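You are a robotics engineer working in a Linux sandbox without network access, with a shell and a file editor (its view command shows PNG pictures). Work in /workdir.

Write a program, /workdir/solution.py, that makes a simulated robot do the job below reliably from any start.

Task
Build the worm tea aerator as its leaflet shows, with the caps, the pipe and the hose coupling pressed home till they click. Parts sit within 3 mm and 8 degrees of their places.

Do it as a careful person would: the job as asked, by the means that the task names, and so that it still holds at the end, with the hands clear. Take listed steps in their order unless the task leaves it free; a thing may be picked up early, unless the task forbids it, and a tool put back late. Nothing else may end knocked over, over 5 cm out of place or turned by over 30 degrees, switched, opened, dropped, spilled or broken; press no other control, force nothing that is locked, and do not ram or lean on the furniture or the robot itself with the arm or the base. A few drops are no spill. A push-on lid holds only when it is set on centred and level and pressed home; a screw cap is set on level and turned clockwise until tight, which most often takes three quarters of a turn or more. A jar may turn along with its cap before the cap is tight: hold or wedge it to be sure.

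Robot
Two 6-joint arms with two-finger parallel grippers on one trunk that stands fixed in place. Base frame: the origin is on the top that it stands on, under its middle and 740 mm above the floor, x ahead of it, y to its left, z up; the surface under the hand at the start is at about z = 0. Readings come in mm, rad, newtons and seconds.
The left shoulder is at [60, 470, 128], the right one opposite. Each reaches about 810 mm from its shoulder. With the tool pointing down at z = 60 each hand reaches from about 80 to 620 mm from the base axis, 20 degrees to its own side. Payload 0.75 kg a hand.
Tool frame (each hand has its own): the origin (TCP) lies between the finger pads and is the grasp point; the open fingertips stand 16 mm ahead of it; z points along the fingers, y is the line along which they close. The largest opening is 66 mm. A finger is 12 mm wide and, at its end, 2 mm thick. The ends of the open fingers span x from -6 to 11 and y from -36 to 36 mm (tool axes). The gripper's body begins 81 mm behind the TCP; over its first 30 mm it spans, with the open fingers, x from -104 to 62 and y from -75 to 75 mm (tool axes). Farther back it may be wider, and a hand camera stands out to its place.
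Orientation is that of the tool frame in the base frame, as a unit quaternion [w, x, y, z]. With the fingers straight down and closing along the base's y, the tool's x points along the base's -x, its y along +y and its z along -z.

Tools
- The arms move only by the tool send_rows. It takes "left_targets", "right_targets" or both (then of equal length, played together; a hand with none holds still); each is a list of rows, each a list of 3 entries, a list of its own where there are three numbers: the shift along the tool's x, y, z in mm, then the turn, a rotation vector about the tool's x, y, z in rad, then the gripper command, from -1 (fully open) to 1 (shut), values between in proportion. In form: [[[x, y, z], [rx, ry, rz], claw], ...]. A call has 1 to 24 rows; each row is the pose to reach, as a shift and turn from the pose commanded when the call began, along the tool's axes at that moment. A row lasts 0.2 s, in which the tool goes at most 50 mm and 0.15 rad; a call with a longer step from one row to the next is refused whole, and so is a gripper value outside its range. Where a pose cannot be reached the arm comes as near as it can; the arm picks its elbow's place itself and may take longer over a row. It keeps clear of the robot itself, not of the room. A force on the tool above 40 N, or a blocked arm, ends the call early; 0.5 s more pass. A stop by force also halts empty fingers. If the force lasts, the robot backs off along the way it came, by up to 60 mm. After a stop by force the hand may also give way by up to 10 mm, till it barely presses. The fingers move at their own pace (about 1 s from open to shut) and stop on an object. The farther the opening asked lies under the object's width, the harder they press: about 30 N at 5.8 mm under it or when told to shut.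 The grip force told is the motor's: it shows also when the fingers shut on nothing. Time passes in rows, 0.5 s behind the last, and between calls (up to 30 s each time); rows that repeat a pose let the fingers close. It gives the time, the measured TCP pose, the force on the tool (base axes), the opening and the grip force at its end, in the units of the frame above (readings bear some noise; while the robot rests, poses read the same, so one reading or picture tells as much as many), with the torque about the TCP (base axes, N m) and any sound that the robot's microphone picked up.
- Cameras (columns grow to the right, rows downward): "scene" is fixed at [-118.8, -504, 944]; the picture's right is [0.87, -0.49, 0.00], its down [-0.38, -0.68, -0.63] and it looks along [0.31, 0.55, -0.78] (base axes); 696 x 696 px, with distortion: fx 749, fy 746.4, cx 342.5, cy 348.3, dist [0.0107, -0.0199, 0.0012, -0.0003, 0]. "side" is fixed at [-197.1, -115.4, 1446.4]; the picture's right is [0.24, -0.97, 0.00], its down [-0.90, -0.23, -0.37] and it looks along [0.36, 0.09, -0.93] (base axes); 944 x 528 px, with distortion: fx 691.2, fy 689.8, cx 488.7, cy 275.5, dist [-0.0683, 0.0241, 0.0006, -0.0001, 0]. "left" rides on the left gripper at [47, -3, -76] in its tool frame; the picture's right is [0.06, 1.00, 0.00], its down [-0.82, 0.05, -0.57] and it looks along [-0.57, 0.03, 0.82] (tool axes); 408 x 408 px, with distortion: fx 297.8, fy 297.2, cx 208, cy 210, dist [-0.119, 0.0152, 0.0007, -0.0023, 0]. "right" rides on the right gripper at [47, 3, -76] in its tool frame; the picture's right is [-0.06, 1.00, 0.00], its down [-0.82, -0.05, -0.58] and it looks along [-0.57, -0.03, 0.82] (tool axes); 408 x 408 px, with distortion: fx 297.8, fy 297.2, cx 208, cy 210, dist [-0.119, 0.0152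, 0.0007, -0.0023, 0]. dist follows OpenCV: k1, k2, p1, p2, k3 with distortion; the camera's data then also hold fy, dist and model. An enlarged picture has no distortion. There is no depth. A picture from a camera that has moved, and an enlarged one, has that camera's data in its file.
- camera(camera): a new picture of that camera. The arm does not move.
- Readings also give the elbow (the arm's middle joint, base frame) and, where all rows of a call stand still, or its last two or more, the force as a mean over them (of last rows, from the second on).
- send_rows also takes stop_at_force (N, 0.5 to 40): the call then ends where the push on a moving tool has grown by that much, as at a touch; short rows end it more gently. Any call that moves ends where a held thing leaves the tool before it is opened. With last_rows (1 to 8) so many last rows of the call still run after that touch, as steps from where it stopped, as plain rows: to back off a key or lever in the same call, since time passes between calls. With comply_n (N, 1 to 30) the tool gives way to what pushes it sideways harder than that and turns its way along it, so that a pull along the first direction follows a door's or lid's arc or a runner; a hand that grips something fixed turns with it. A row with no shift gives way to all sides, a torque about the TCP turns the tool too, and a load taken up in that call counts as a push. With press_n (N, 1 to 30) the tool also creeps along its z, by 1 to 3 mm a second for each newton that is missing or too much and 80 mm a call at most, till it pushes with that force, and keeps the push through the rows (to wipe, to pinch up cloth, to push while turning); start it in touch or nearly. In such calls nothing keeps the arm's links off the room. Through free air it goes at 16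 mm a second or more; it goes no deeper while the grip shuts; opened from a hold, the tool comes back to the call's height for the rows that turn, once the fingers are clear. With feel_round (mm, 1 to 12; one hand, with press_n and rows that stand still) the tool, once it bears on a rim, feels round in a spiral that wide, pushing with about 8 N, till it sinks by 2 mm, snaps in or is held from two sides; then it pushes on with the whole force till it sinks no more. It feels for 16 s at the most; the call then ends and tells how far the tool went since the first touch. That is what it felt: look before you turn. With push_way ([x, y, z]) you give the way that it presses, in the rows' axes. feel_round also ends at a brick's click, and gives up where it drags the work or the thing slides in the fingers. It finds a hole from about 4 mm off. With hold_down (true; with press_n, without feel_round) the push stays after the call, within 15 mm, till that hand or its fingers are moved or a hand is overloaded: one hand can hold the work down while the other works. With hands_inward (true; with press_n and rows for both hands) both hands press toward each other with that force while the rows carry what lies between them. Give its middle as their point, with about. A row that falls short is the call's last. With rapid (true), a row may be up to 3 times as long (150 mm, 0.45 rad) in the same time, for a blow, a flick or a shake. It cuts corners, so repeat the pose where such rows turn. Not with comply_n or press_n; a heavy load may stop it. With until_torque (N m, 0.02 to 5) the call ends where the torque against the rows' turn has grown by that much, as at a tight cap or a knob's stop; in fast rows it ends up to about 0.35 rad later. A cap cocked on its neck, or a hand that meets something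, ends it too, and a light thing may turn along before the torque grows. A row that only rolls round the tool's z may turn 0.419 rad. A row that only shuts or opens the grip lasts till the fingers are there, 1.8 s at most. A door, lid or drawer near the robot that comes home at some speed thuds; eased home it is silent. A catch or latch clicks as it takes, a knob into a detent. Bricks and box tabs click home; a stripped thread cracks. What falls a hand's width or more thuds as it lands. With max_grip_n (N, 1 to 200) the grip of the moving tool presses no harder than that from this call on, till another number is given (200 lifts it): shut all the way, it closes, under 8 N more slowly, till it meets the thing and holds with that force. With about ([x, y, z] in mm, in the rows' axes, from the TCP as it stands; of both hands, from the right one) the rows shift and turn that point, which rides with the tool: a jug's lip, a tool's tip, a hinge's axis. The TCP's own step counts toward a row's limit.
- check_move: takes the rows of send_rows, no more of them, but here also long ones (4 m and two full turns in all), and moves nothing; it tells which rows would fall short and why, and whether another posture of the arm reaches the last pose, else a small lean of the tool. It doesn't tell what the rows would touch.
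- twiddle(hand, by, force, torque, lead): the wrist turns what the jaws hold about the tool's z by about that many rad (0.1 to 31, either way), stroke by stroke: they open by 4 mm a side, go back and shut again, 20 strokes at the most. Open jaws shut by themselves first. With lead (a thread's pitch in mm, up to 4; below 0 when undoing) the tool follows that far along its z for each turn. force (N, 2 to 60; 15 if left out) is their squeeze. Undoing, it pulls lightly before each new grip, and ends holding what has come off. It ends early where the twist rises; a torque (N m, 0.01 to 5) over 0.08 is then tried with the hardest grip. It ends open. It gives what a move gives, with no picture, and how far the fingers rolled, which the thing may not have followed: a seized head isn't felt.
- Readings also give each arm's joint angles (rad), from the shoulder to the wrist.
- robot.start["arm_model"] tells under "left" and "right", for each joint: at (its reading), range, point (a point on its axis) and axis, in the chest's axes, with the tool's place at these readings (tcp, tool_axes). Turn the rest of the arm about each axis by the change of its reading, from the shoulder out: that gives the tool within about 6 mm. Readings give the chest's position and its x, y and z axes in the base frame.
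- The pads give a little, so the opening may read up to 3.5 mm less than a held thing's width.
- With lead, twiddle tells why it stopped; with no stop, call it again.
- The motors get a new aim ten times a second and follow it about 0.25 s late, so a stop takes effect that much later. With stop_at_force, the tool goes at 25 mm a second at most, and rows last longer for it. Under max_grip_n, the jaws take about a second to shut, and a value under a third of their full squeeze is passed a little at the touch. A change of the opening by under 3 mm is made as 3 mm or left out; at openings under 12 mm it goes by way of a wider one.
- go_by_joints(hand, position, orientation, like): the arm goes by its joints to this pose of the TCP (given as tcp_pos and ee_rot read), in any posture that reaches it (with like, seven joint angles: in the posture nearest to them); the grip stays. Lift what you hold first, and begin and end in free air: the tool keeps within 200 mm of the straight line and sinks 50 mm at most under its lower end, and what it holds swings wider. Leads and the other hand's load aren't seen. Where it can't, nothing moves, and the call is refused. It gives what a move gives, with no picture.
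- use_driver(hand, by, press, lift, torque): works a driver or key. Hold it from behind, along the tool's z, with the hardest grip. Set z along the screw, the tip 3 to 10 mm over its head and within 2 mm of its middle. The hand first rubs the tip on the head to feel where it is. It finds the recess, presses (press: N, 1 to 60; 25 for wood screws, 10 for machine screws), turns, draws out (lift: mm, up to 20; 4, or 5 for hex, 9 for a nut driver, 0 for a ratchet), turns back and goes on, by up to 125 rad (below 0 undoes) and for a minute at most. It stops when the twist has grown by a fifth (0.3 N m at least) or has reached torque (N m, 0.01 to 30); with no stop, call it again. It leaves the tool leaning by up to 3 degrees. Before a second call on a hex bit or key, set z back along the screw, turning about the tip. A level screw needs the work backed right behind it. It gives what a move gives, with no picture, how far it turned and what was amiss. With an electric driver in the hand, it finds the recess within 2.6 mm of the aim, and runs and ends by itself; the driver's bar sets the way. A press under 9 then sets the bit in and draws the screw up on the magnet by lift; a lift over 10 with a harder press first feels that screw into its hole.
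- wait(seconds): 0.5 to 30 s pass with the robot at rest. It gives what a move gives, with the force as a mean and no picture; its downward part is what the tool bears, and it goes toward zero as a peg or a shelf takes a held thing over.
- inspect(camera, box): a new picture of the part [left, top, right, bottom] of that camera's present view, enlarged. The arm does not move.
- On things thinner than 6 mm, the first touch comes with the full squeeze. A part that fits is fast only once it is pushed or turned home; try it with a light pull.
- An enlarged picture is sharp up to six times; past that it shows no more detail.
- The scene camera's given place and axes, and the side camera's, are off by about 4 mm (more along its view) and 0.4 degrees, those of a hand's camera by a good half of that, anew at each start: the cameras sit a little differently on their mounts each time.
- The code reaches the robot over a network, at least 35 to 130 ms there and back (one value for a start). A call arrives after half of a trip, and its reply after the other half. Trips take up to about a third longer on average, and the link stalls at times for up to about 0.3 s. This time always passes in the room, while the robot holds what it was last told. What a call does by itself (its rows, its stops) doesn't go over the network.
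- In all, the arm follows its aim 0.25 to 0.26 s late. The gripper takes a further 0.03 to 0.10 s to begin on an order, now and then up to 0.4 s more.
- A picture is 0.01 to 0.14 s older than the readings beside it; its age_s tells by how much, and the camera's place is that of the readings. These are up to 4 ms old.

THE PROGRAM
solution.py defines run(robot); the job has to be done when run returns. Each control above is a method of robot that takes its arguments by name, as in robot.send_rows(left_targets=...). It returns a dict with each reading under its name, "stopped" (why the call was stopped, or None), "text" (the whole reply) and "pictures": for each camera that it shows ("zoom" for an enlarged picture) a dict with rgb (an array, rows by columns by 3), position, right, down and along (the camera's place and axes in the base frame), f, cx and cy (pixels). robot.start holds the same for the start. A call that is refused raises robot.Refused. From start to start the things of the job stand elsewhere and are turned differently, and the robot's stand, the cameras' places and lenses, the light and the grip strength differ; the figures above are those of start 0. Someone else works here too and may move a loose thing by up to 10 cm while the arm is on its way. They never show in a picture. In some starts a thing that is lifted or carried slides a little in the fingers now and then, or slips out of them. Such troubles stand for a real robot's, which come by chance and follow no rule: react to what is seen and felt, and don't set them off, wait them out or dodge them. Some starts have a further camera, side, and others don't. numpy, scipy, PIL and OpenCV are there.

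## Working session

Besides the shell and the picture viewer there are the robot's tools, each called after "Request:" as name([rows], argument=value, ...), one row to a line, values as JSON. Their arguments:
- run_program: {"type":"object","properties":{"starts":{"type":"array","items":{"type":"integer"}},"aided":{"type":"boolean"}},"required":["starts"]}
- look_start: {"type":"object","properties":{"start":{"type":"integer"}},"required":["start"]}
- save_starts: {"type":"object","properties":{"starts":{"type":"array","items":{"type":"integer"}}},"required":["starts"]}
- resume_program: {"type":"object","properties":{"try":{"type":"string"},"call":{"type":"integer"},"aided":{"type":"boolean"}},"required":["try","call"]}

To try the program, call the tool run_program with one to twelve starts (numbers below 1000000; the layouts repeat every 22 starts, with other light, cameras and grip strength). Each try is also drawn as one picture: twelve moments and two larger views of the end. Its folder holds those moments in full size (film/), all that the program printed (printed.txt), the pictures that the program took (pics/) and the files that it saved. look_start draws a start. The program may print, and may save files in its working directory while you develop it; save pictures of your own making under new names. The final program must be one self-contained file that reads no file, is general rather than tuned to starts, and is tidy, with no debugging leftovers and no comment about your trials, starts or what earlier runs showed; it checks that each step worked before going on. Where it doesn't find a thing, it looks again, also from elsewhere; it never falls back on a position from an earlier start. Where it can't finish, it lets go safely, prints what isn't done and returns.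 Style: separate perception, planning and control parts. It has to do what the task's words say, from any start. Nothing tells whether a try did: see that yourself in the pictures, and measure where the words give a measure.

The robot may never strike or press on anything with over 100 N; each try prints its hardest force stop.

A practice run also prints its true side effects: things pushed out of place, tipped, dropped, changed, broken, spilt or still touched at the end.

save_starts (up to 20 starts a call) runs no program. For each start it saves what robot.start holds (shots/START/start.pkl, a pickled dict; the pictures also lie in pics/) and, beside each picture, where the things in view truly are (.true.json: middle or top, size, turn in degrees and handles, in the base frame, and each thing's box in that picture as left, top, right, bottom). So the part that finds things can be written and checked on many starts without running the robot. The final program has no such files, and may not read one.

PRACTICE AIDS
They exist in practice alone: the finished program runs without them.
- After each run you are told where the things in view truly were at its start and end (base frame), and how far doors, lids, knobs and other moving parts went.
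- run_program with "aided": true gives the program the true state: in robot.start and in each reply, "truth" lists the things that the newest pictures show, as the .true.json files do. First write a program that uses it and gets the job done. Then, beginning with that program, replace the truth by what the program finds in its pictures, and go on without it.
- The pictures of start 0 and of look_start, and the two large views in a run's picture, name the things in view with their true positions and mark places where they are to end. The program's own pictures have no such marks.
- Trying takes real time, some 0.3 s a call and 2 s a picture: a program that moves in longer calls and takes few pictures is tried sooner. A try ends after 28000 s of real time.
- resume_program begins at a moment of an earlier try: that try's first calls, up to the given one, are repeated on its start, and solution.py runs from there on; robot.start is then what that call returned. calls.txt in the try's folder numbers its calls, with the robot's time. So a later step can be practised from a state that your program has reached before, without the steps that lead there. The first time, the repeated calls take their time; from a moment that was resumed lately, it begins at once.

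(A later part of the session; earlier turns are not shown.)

View /workdir/tmp/m.png

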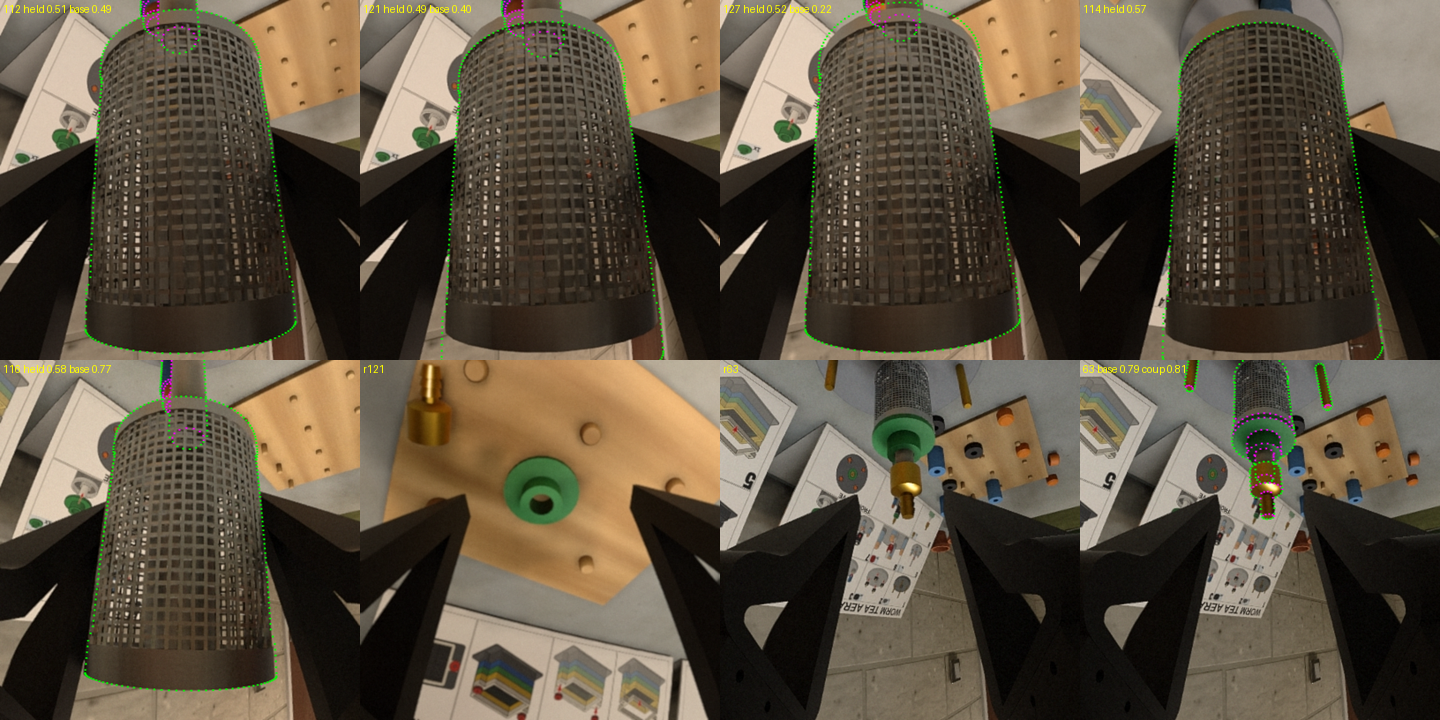

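```bash
cd /workdir && awk '$1>449' runs/019_start14/trace.txt | grep -v check_move | cut -c1-150 | head -16; echo; awk '/FAULT/{f=1} f' runs/019_start35/trace.txt | grep -v check_move | grep -vE "grasp miss|over seat|   base|settled" | cut -c1-160 | head -100
```

```text
 449.8 c240 v63    base 0.79 214 [-1.2  -0.66  0.01 -0.25  0.15 -0.14]
 449.8 c240 v63    check 0.81 0.83 74 [-0.53  0.32  6.17 -0.95 -0.64  0.  ]
 449.8 c240 v63 done coupling False 6.17
 449.8 c240 v63    thumbing left lean 24.00 depth 0.00 cost 1.30
 459.7 c244 v64    base 0.38 118 [ 1.29  0.87 -0.35 -0.    0.05  0.  ]
 459.7 c244 v64 TROUBLE Lost the base is not where it was
 466.0 c248 v66    base 0.75 222 [ 0.26  0.45 -0.05 -0.1   0.42 -0.14]
 466.0 c248 v66    check 0.78 0.85 72 [ 0.41 -0.06  5.21 -1.54  0.47  0.01]
 466.0 c248 v66 done coupling False 5.21
 466.0 c248 v66    thumbing left lean 24.00 depth 0.00 cost 0.80
 469.7 c251 v67    base 0.38 120 [ 1.13 -0.05 -0.23 -0.03  0.06 -0.03]
 469.7 c251 v67 TROUBLE Lost the base is not where it was
 479.2 c255 v69    base 0.75 222 [ 0.7   1.07  0.04 -0.1   0.46 -0.11]
 479.2 c255 v69    check 0.78 0.84 74 [ 0.39 -0.    5.27 -1.51  0.51  0.01]
 479.2 c255 v69 done coupling False 5.27
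 479.2 c255 v69    thumbing left lean 24.00 depth 0.00 cost 0.80

 135.2 c72 v27 FAULT ['drop', 'pipe', 0, 0.4]
 138.1 c73 v27 FAULT drop at [ 450.22 -199.22  248.45]
 139.1 c74 v27    [right send_rows] heard: thud
 141.4 c76 v27 TROUBLE Slip injected
 148.1 c81 v28    pipe 0.63 0.66 123 [ 449.2  -198.42   90.77] [ 0.01 -0.    1.  ]
 148.1 c81 v28    searched []
 153.6 c83 v29    pipe 0.78 0.78 127 [ 446.45 -196.33   92.74] [-0.01  0.    1.  ]
 153.6 c83 v29    searched [(446, -196, 93)]
 153.6 c83 v29 take pipe [ 446.45 -196.33   92.74] [-0.01  0.    1.  ] right lean 20.00 cost 0.96 
 159.4 c85 v30    follow 0.68 0.67 0.69 111 [ 1.35 -2.94 -0.03]
 163.4 c87 v31    follow 0.77 0.76 0.76 148 [ 0.71  0.46 -2.39]
 163.4 c87 v31    near look [ 0.71  0.46 -1.18] 0.00 lean 20.00
 168.9 c90 v31    gap 14.60 squeeze 30.50
 171.8 c91 v31    seating lean 19.76 drop 0.00 q [ 1.    0.54  1.08 -0.    1.18  0.  ] cost 1.07
 176.3 c93 v32    held 0.73 139 [ 0.42 -0.22 -0.32 -0.22  0.73  0.07]
 179.0 c95 v33    held 0.70 139 [-0.08 -0.09  0.03  0.02 -0.02 -0.01]
 182.7 c96 v33    sunk [ 0.12 -0.23 -7.28] force [ 1.8  2.8 -1.8] sight [ 0.19  0.31 -0.93]
 186.2 c98 v33    press 8 [0.23 0.6  1.49] [ 0.2  -0.07  0.13] force [-3.  -3.5  4.5]
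 187.4 c99 v33    press 14 [-0.25 -0.24  1.32] [ 0.05 -0.03  0.12] force [-1.7 -2.4 12.1]
 188.6 c100 v33    [right send_rows] heard: snap
 188.6 c100 v33    press 20 [0.14 0.45 0.51] [ 0.05 -0.03  0.12] force [ 4.7  6.9 20.6]
 190.0 c101 v33    down 0.00 [0.24 0.36 0.71] force [ 2.6  4.3 -0.4]
 197.4 c105 v34    check 0.74 0.72 90 [ 0.27 -0.16  1.11  0.06  0.18  0.  ]
 197.4 c105 v34 done pipe True 1.11
 197.4 c105 v34 take collar [ 262.54 -170.32   16.78] [-0.16  0.42  0.89] right lean 30.00 cost 0.74 
 205.5 c109 v36    follow 0.90 0.91 0.90 131 [ 0.87  0.26 -1.24]
 205.5 c109 v36    near look [ 0.87  0.26 -1.04] 0.16 lean 30.00
 211.1 c112 v36    gap 28.40 squeeze 21.20
 213.6 c113 v36    seating lean 30.04 drop 13.52 q [ 1.    0.5   1.5   0.01  0.62 -0.  ] cost 0.57
 219.1 c115 v37    held 0.89 128 [-0.97 -0.37 -0.82 -0.72  0.7   0.44]
 221.9 c117 v38    held 0.90 128 [ 0.02 -0.04 -0.01 -0.21  0.04  0.14]
 226.2 c119 v38    sunk [ 0.13 -0.63 -7.07] force [0.2 1.7 1.4] sight [ 0.42  0.68 -0.6 ]
 226.2 c120 v39    held 0.90 129 [ 0.01 -0.03 -0.03  0.02 -0.05  0.  ]
 226.2 c120 v39    seen [ 0.15 -0.66 -7.05]
 232.4 c122 v39    down 13.52 [ 0.6   0.52 16.02] force [3.  4.2 0.4]
 241.3 c126 v40    check 0.80 0.77 62 [-0.55  0.15 -0.21  0.19 -0.39 -0.  ]
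 241.3 c126 v40 done collar False -0.21
 241.3 c126 v40 take basket [ 478.93 -262.7    45.25] [ 0.2  -0.01  0.98] right lean 30.00 cost 0.04 
 248.8 c130 v42    follow 0.52 0.42 0.52 436 [ 0.09  0.31 -0.91]
 248.8 c130 v42    near look [ 0.09  0.31 -1.18] 0.26 lean 30.00
 255.2 c133 v42    gap 53.00 squeeze 20.20
 257.6 c134 v42    seating lean 30.07 drop 0.00 q [ 1.    0.46  1.43  0.    0.72 -0.  ] cost 0.02
 257.6 c134 v42 FAULT ['drop', 'basket', 0, 0.4]
 260.2 c135 v42 FAULT drop at [ 465.68 -119.15  172.  ]
 261.3 c136 v42    [right send_rows] heard: thud
 263.5 c138 v42 TROUBLE Slip injected
 269.7 c143 v43    searched []
 278.1 c145 v44    searched []
 281.1 c147 v45    searched [(338, -144, 39)]
 281.1 c147 v45 take basket [ 338.23 -143.94   39.24] [0.99 0.08 0.09] right lean 38.00 cost 0.23 
 293.1 c151 v47    follow 0.43 0.50 0.43 364 [ 0.22 -0.7   0.45]
 293.1 c151 v47    near look [ 0.22 -0.7   0.49] 1.02 lean 38.00
 299.5 c154 v47    gap 52.20 squeeze 18.00
 301.9 c155 v47    seating lean 38.30 drop 0.00 q [ 1.    0.4   1.59  0.    0.48 -0.  ] cost 0.14
 309.5 c158 v48    held 0.61 180 [-2.39 -0.49  1.56 -0.02  3.32  0.08]
 312.8 c160 v49    held 0.59 182 [-0.2  -0.22  0.23 -0.19  0.7   0.22]
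 317.6 c162 v49    sunk [ 0.17 -1.07 -6.98] force [-0.3 -0.6 -2.5] sight [ 0.44  0.71 -0.55]
 317.6 c163 v50    held 0.58 182 [-0.    0.01  0.01  0.04  0.04  0.04]
 317.6 c163 v50    seen [ 0.15 -1.08 -6.98]
 323.7 c165 v50    down 0.00 [-0.34  0.27  2.02] force [ 0.5 -0.5 -1.2]
 331.2 c169 v51    check 0.49 0.72 194 [-0.39 -0.27 -3.7  -0.33  0.36  0.01]
 331.2 c169 v51    check 0.49 0.72 194 [-0.39 -0.26 -3.74 -0.35  0.39  0.02]
 331.2 c169 v51 done basket False -3.74
 331.2 c169 v51 take lid [ 354.91 -313.9    18.23] [ 0.   -0.01  1.  ] right lean 30.00 cost 0.59 
 340.6 c173 v53    follow 0.86 0.91 0.86 253 [ 0.58  0.93 -0.68]
 340.6 c173 v53    near look [ 0.58  0.93 -1.18] 0.00 lean 30.00
 347.2 c176 v53    gap 28.70 squeeze 19.90
 350.7 c177 v53    seating lean 30.23 drop 0.00 q [ 1.    0.4   1.3  -0.    0.92  0.  ] cost 0.02
 356.1 c179 v54    held 0.83 233 [-0.64 -0.36 -0.23 -0.17 -0.19  0.1 ]
 358.5 c181 v55    held 0.82 233 [ 0.02 -0.   -0.06  0.01  0.01 -0.01]
 358.5 c181 v55 TROUBLE Lost the base is not where it was
 361.7 c183 v56    held 0.79 233 [-0.   -0.02  0.03  0.03 -0.   -0.03]
 361.7 c183 v56    seating lean 30.05 drop 0.00 q [ 1.    0.41  1.28 -0.    0.92  0.  ] cost 0.03
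 364.3 c185 v57    held 0.85 233 [-0.02  0.02  0.02 -0.09 -0.02  0.05]
 366.6 c187 v58    held 0.84 233 [ 0.01 -0.01 -0.04  0.04  0.03 -0.02]
 371.0 c189 v58    sunk [-0.23 -0.25 -7.27] force [3.4 6.1 2.2] sight [ 0.41  0.66 -0.63]
 371.0 c190 v59    held 0.84 233 [-0.01 -0.01  0.01  0.01 -0.01  0.  ]
 371.0 c190 v59    seen [-0.22 -0.24 -7.28]
 375.4 c192 v59    down 0.00 [-0.29 -0.11 -0.18] force [3.  4.8 3.3]
 381.5 c196 v60    check 0.75 0.77 112 [ 0.14  0.24 -2.31 -0.05  0.74 -0.01]
 381.5 c196 v60 done lid False -2.31
 381.5 c196 v60 take coupling [ 321.73 -405.15   18.99] [-0.99 -0.15 -0.01] right lean -90.00 cost 1.48 staging
 391.4 c200 v62    follow 0.74 0.78 0.74 130 [-0.4   0.09  0.56]
 391.4 c200 v62    near look [-0.4   0.09 -1.54] 0.04 lean -90.00
 400.1 c205 v62    gap 24.70 squeeze 30.00
 410.4 c209 v63    held 0.70 144 [ 0.8  -0.43 -0.75 -0.    0.5  -0.26]
 415.3 c211 v63    set down [ 340.55 -521.02   12.22] [ 0.09 -1.    0.01] force [-0.3  0.   0.1]
 419.0 c213 v63 take coupling [ 340.55 -521.02   12.22] [ 0.09 -1.    0.01] right lean 45.00 cost 0.57 
 429.3 c217 v65    follow 0.69 0.77 0.69 123 [ 0.37  0.66 -0.74]
 429.3 c217 v65    near look [ 0.37  0.66 -2.39] 0.62 lean 45.00
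 434.6 c220 v65    gap 24.70 squeeze 29.30
 437.0 c221 v65    seating lean 44.95 drop 0.00 q [ 1.    0.26  1.54 -0.    0.56  0.  ] cost 0.32
 444.7 c224 v66    held 0.74 115 [-1.25 -0.47 -2.13 -0.12 -0.45  0.12]
 447.1 c226 v67    held 0.72 114 [ 0.11 -0.03 -0.12 -0.04 -0.08  0.04]
 451.4 c228 v67    sunk [ 0.55  1.02 -1.28] force [0.7 1.4 2.9] sight [ 0.49  0.79 -0.37]
 454.0 c230 v68    held 0.74 104 [-0.58  0.22  0.05  0.48  6.29 -0.59]
 461.8 c232 v68    sunk [0.57 0.43 0.98] force [-0.9 -1.9  7. ] sight [ 0.51  0.82 -0.26]
 464.0 c234 v69    held 0.72 105 [ 0.13  0.06 -0.09 -0.04  0.27  0.05]
 470.5 c237 v69    sunk [1.   1.93 3.36] force [ 0.  -2.   9.5] sight [ 0.51  0.82 -0.26]
 472.7 c239 v70    held 0.75 104 [-0.25  0.01  0.17  0.01  1.06 -0.02]
```

```bash
cd /workdir && awk '$1>437' runs/019_start35/trace.txt | grep -v check_move | grep -vE "grasp miss|   base|follow|near look" | cut -c1-140 | head -64; python3 lg.py 019_start35 r45 r46 46 r47 r48 r51 67 69
```

```text
 444.7 c224 v66    held 0.74 115 [-1.25 -0.47 -2.13 -0.12 -0.45  0.12]
 444.7 c224 v66    over seat [-3.13  1.41 23.13]
 447.1 c226 v67    held 0.72 114 [ 0.11 -0.03 -0.12 -0.04 -0.08  0.04]
 447.1 c226 v67    over seat [-1.48 -1.77  9.96]
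 449.1 c227 v67    settled [-0.15 -0.21  2.43]
 451.4 c228 v67    sunk [ 0.55  1.02 -1.28] force [0.7 1.4 2.9] sight [ 0.49  0.79 -0.37]
 454.0 c230 v68    held 0.74 104 [-0.58  0.22  0.05  0.48  6.29 -0.59]
 454.0 c230 v68    over seat [-1.   -2.11 13.34]
 459.6 c231 v68    settled [-0.15  0.28  2.99]
 461.8 c232 v68    sunk [0.57 0.43 0.98] force [-0.9 -1.9  7. ] sight [ 0.51  0.82 -0.26]
 464.0 c234 v69    held 0.72 105 [ 0.13  0.06 -0.09 -0.04  0.27  0.05]
 464.0 c234 v69    over seat [-0.66 -1.06  9.92]
 468.1 c236 v69    settled [0.79 0.61 3.39]
 470.5 c237 v69    sunk [1.   1.93 3.36] force [ 0.  -2.   9.5] sight [ 0.51  0.82 -0.26]
 472.7 c239 v70    held 0.75 104 [-0.25  0.01  0.17  0.01  1.06 -0.02]
 472.7 c239 v70    over seat [ 0.79 -1.    9.87]
 475.6 c240 v70    settled [-0.53 -1.81  1.63]
 477.8 c241 v70    sunk [-0.02 -0.25  0.62] force [-0.8 -0.5  7.7] sight [ 0.52  0.82 -0.24]
 480.4 c243 v71    held 0.75 104 [-0.01 -0.04 -0.03  0.03  0.01 -0.04]
 480.4 c243 v71    over seat [ 0.25 -1.04 10.38]
 489.2 c248 v71    settled [2.6  2.73 4.63]
 491.6 c249 v71    sunk [3.47 4.44 4.81] force [0.3 0.8 8.6] sight [ 0.52  0.82 -0.23]
 493.8 c251 v72    held 0.76 105 [-0.06  0.04  0.07 -0.05  0.37  0.06]
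 493.8 c251 v72    over seat [-0.54  2.48 10.5 ]
 498.5 c253 v72    settled [-1.71 -2.42  3.4 ]
 500.8 c254 v72    sunk [-0.37 -0.89 -1.14] force [1.4 3.7 3.4] sight [ 0.52  0.82 -0.24]
 503.4 c255 v72 TROUBLE Trouble the coupling does not go on
 503.4 c255 v72    seating lean 52.46 drop 0.00 q [ 1.    0.22  1.66  0.01  0.34 -0.01] cost 0.98
 505.1 c257 v73    held 0.77 104 [-0.   -0.04  0.02  0.03 -0.12 -0.05]
 505.1 c257 v73    over seat [ 1.52  4.03 22.21]
 507.3 c259 v74    held 0.76 104 [ 0.01 -0.   -0.03 -0.   -0.04  0.  ]
 507.3 c259 v74    over seat [-2.41 -3.53 11.77]
 509.1 c261 v75    held 0.78 104 [ 0.09  0.03 -0.09 -0.02 -0.09  0.03]
 509.1 c261 v75    over seat [-0.56 -0.96  6.71]
 513.4 c263 v75    settled [0.09 0.36 2.89]
 515.6 c264 v75    sunk [0.33 0.62 0.78] force [-2.3 -1.5  9.1] sight [ 0.51  0.83 -0.24]
 517.9 c266 v76    held 0.76 104 [-0.06 -0.01  0.05 -0.05  0.22  0.06]
 517.9 c266 v76    over seat [-0.46 -0.27 10.9 ]
 520.1 c267 v76    settled [ 0.06 -0.25  0.98]
 522.3 c268 v76    sunk [0.49 0.45 0.67] force [-1.9 -3.4  6.3] sight [ 0.5   0.83 -0.24]
 524.6 c270 v77    held 0.76 104 [-0.   -0.05  0.01  0.07 -0.06 -0.09]
 524.6 c270 v77    over seat [-0.7  -0.64 11.69]
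 528.9 c272 v77    settled [0.97 0.62 2.16]
 531.5 c273 v77    sunk [1.04 0.88 2.04] force [-3.2 -4.2  5.8] sight [ 0.51  0.83 -0.24]
 533.7 c275 v78    held 0.76 104 [ 0.03 -0.02 -0.03 -0.01  0.21  0.02]
 533.7 c275 v78    over seat [ 0.02  1.46 11.76]
 538.1 c277 v78    settled [-1.26 -0.97  3.05]
 540.3 c278 v78    sunk [ 0.1  -0.37 -1.36] force [1.3 2.2 5.3] sight [ 0.51  0.83 -0.24]
 543.0 c280 v79    held 0.75 105 [-0.08 -0.05  0.08  0.09 -0.26 -0.12]
 543.0 c280 v79    over seat [-1.19 -2.48 12.03]
 546.8 c282 v79    settled [1.32 2.02 3.18]
 549.8 c283 v79    sunk [1.61 3.41 3.17] force [-0.9 -3.2  9.5] sight [ 0.51  0.83 -0.24]
 552.2 c285 v80    held 0.74 103 [-0.06  0.03 -0.02 -0.    1.06  0.  ]
 552.2 c285 v80    over seat [ 0.36  2.53 11.62]
 561.7 c290 v80    settled [-1.18 -2.43  3.92]
 564.1 c291 v80    sunk [-0.81 -1.45  1.21] force [0.8 2.4 2. ] sight [ 0.51  0.83 -0.21]
 566.4 c292 v80 TROUBLE Trouble the coupling does not go on
 573.2 c295 v81    held 0.73 104 [ 0.06 -0.16 -0.08 -0.27  0.23  0.37]
 577.6 c297 v81    set down [ 180.38 -120.29   12.83] [ 0.33  0.94 -0.  ] force [-3.3 -8.1 -0.3]
 580.9 c299 v81 take coupling [ 180.38 -120.29   12.83] [ 0.33  0.94 -0.  ] right lean 45.00 cost 0.41 
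 594.2 c306 v83    gap 24.70 squeeze 27.00
 596.4 c307 v83    [right send_rows] stopped in row 6 (right hand): the held thing left the tool; the commanded pose is now the measured one
 596.4 c307 v83 TROUBLE Slip stopped in row 6 (right hand): the held thing left the tool; the commanded pose is now the measured one
 604.0 c312 v84    searched [(187, -133, 24)]
```

View /workdir/tmp/m.png

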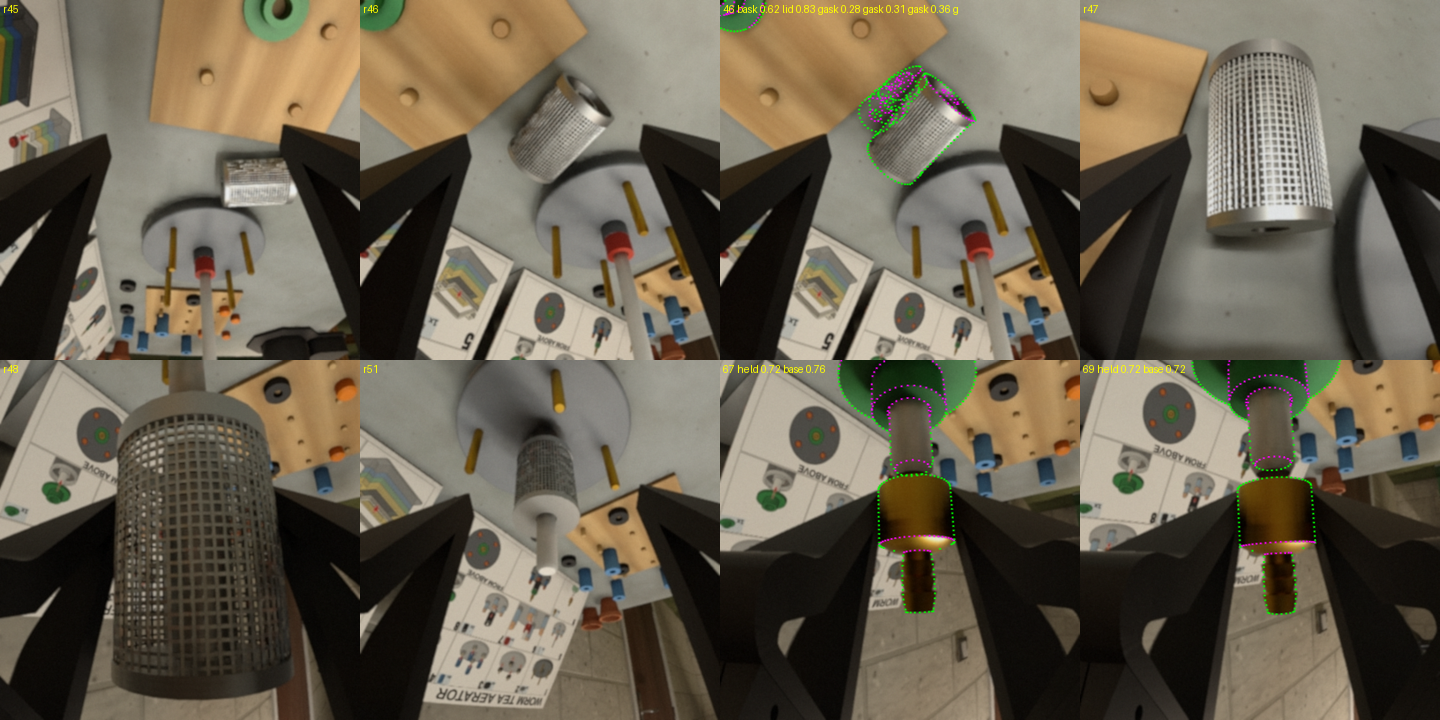

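```bash
cd /workdir && python3 st.py 019 2>&1 | tail -22 | cut -c1-220; for r in runs/016_start{0,23,26,28,29,33,34} runs/019_start{24,49,53,57,37,39,40,41}; do echo -n "$r: "; awk '/take coupling/{f=1} f' $r/trace.txt | grep -E "seating lean|sunk|pushed|press |snap|done" | sed -E 's/^ *[0-9.]+ c[0-9]+ v[0-9]+ +//; s/ force.*//; s/ drop.*//; s/\[right send_rows\] heard: //; s/\[left send_rows\] heard: //; s/(press [0-9]+) \[([^]]*)\].*/\1/; s/seating //' | tr -s ' ' | tr '\n' ';'; echo; done
```

```text
held2 collar 22 mean [ 0.94  0.   -0.01 -0.01 -0.   -0.    0.  ] sd [0.02 0.03 0.02 0.04 0.06 0.04 0.04] min 0.90
held2 coupling 61 mean [ 0.72 -0.12 -0.01  0.08  0.    1.    0.01] sd [0.05 0.5  0.07 0.49 0.12 2.78 0.19] min 0.53
held2 gasket 78 mean [ 0.84  0.2  -0.02 -0.44 -0.05  0.94  0.03] sd [0.1  0.31 0.05 0.69 0.17 1.65 0.1 ] min 0.56
held2 lid 23 mean [ 0.86  0.    0.   -0.   -0.   -0.01  0.  ] sd [0.03 0.01 0.01 0.03 0.04 0.04 0.02] min 0.79
held2 pipe 12 mean [ 0.76 -0.15 -0.06  0.1   0.01  0.01 -0.01] sd [0.03 0.15 0.07 0.11 0.03 0.07 0.01] min 0.70
held2 stone 78 mean [ 0.9   0.23  0.01  0.06 -0.02  0.67  0.02] sd [0.07 1.36 0.07 0.78 0.13 3.63 0.16] min 0.45
miss basket 26 mean [ 0.1  -0.02  0.21] sd [0.73 0.54 0.82] 
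miss cap 80 mean [0.17 0.05 0.17] sd [0.58 0.49 0.62] 
miss collar 24 mean [ 0.1   0.48 -0.21] sd [0.67 0.44 0.53] 
miss coupling 44 mean [ 0.15  0.06 -0.13] sd [0.56 0.56 0.54] 
miss gasket 72 mean [ 0.06 -0.02  0.41] sd [0.65 0.58 0.65] 
miss lid 22 mean [0.18 0.13 0.47] sd [0.82 0.65 0.73] 
miss pipe 26 mean [ 0.06  0.06 -0.  ] sd [0.75 0.48 0.61] 
miss stone 76 mean [ 0.05 -0.03 -0.03] sd [0.69 0.58 0.77] 
sunk basket 10 mean [ 0.16 -0.01 -7.72] sd [0.37 0.66 0.91] 
sunk cap 36 mean [-0.04 -0.03 -7.83] sd [0.33 0.43 1.08] 
sunk collar 11 mean [ 0.35 -0.17 -7.76] sd [0.42 0.28 0.75] 
sunk coupling 39 mean [ 0.73  0.91 -0.54] sd [0.83 1.38 2.72] 
sunk gasket 42 mean [ 0.24 -0.19 -6.94] sd [0.65 0.85 2.35] 
sunk lid 10 mean [ 0.09 -0.14 -7.65] sd [0.4  0.53 0.93] 
sunk pipe 11 mean [ 0.24 -0.18 -7.06] sd [0.33 0.42 1.12] 
sunk stone 38 mean [ 0.07  0.07 -7.97] sd [0.38 0.62 1.71] 
runs/016_start0: lean 45.17;sunk [ 0.93 0.19 -4.32];pushed [ 0.44 -1.23 -6.12];press 8;press 14;snap;press 20;done coupling True 0.17;
runs/016_start23: lean 45.11;sunk [ 0.63 0.82 -3.07];pushed [-0.39 -0.06 -7.57];press 8;press 14;snap;press 20;done coupling True -0.27;
runs/016_start26: lean 52.25;sunk [ 0.41 1.43 -2.74];pushed [-0.69 -0.21 -8.63];press 8;press 14;snap;press 20;done coupling True 1.27;
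runs/016_start28: lean 52.22;sunk [ 0.69 0.27 -2.81];pushed [ 0.06 -1.16 -8.01];press 8;press 14;press 20;snap;press 25;done coupling True 1.05;
runs/016_start29: lean 45.30;sunk [ 0.81 0.4 -5.06];press 8;press 14;snap;press 20;done coupling True 1.08;
runs/016_start33: lean 45.11;sunk [ 0.06 0.48 -5.6 ];press 8;press 14;snap;press 20;done coupling True 0.30;
runs/016_start34: lean 37.92;sunk [ 1.02 0.77 -3.02];pushed [ 0.33 -0.88 -8.24];press 8;press 14;snap;press 20;done coupling True 0.20;
runs/019_start24: lean 45.12;sunk [ 0.12 0.14 -4.51];press 8;press 14;snap;press 20;done coupling True 2.08;
runs/019_start49: lean 58.97;sunk [ 0.75 0.51 -4.71];press 8;snap;press 14;done coupling True 0.08;
runs/019_start53: lean 45.23;sunk [-0.09 0.37 -5.35];press 8;press 14;snap;press 20;done coupling True 0.06;
runs/019_start57: lean 45.13;sunk [ 0.42 0.64 -3.96];pushed [-0. -0.34 -7.97];press 8;press 14;snap;press 20;done coupling True -0.54;
runs/019_start37: lean 37.94;sunk [ 1.51 0.98 -5.44];press 8;press 14;snap;press 20;done coupling True 3.37;
runs/019_start39: lean 30.06;sunk [ 0.32 -0.05 -5.94];press 8;press 14;snap;press 20;done coupling True 0.04;
runs/019_start40: lean 45.27;sunk [ 0.6 1.12 -3.38];pushed [ 0.13 0.14 -8.18];press 8;press 14;snap;press 20;done coupling True 0.04;
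runs/019_start41: lean 45.20;sunk [ 0.75 0.09 -3.27];pushed [ 0.37 -0.82 -7.76];press 8;press 14;snap;press 20;done coupling True 0.90;
```

```bash
cd /workdir; ls; wc -l src/*.py
```

```text
bask.py
bask2.py
bias1.py
body.py
build.py
cal1.py
cal2.py
cal3.py
cal4.py
capfit.py
det.py
dv.py
ed.py
fing.py
lg.py
meas.py
mont.py
pics
plan1.py
plot.py
prof.py
prof2.py
prof3.py
runs
self1.py
self2.py
self3.py
self4.py
shots
solution.py
src
srv.py
srv2.py
srv3.py
srv4.py
srv5.py
srv6.py
st.py
start0
tmp
tr.sh
trace.txt
   185 src/a_geometry.py
   223 src/b_shapes.py
   168 src/c_fit.py
    91 src/d_parts.py
    62 src/devtrace.py
   101 src/e_gripper.py
   300 src/f_arm.py
    98 src/g_calibrate.py
    75 src/h_route.py
   170 src/i_furniture.py
   175 src/j_spot.py
   293 src/k_scene.py
   317 src/l_grasp.py
   304 src/m_hand.py
   292 src/n_job.py
  2854 total
```

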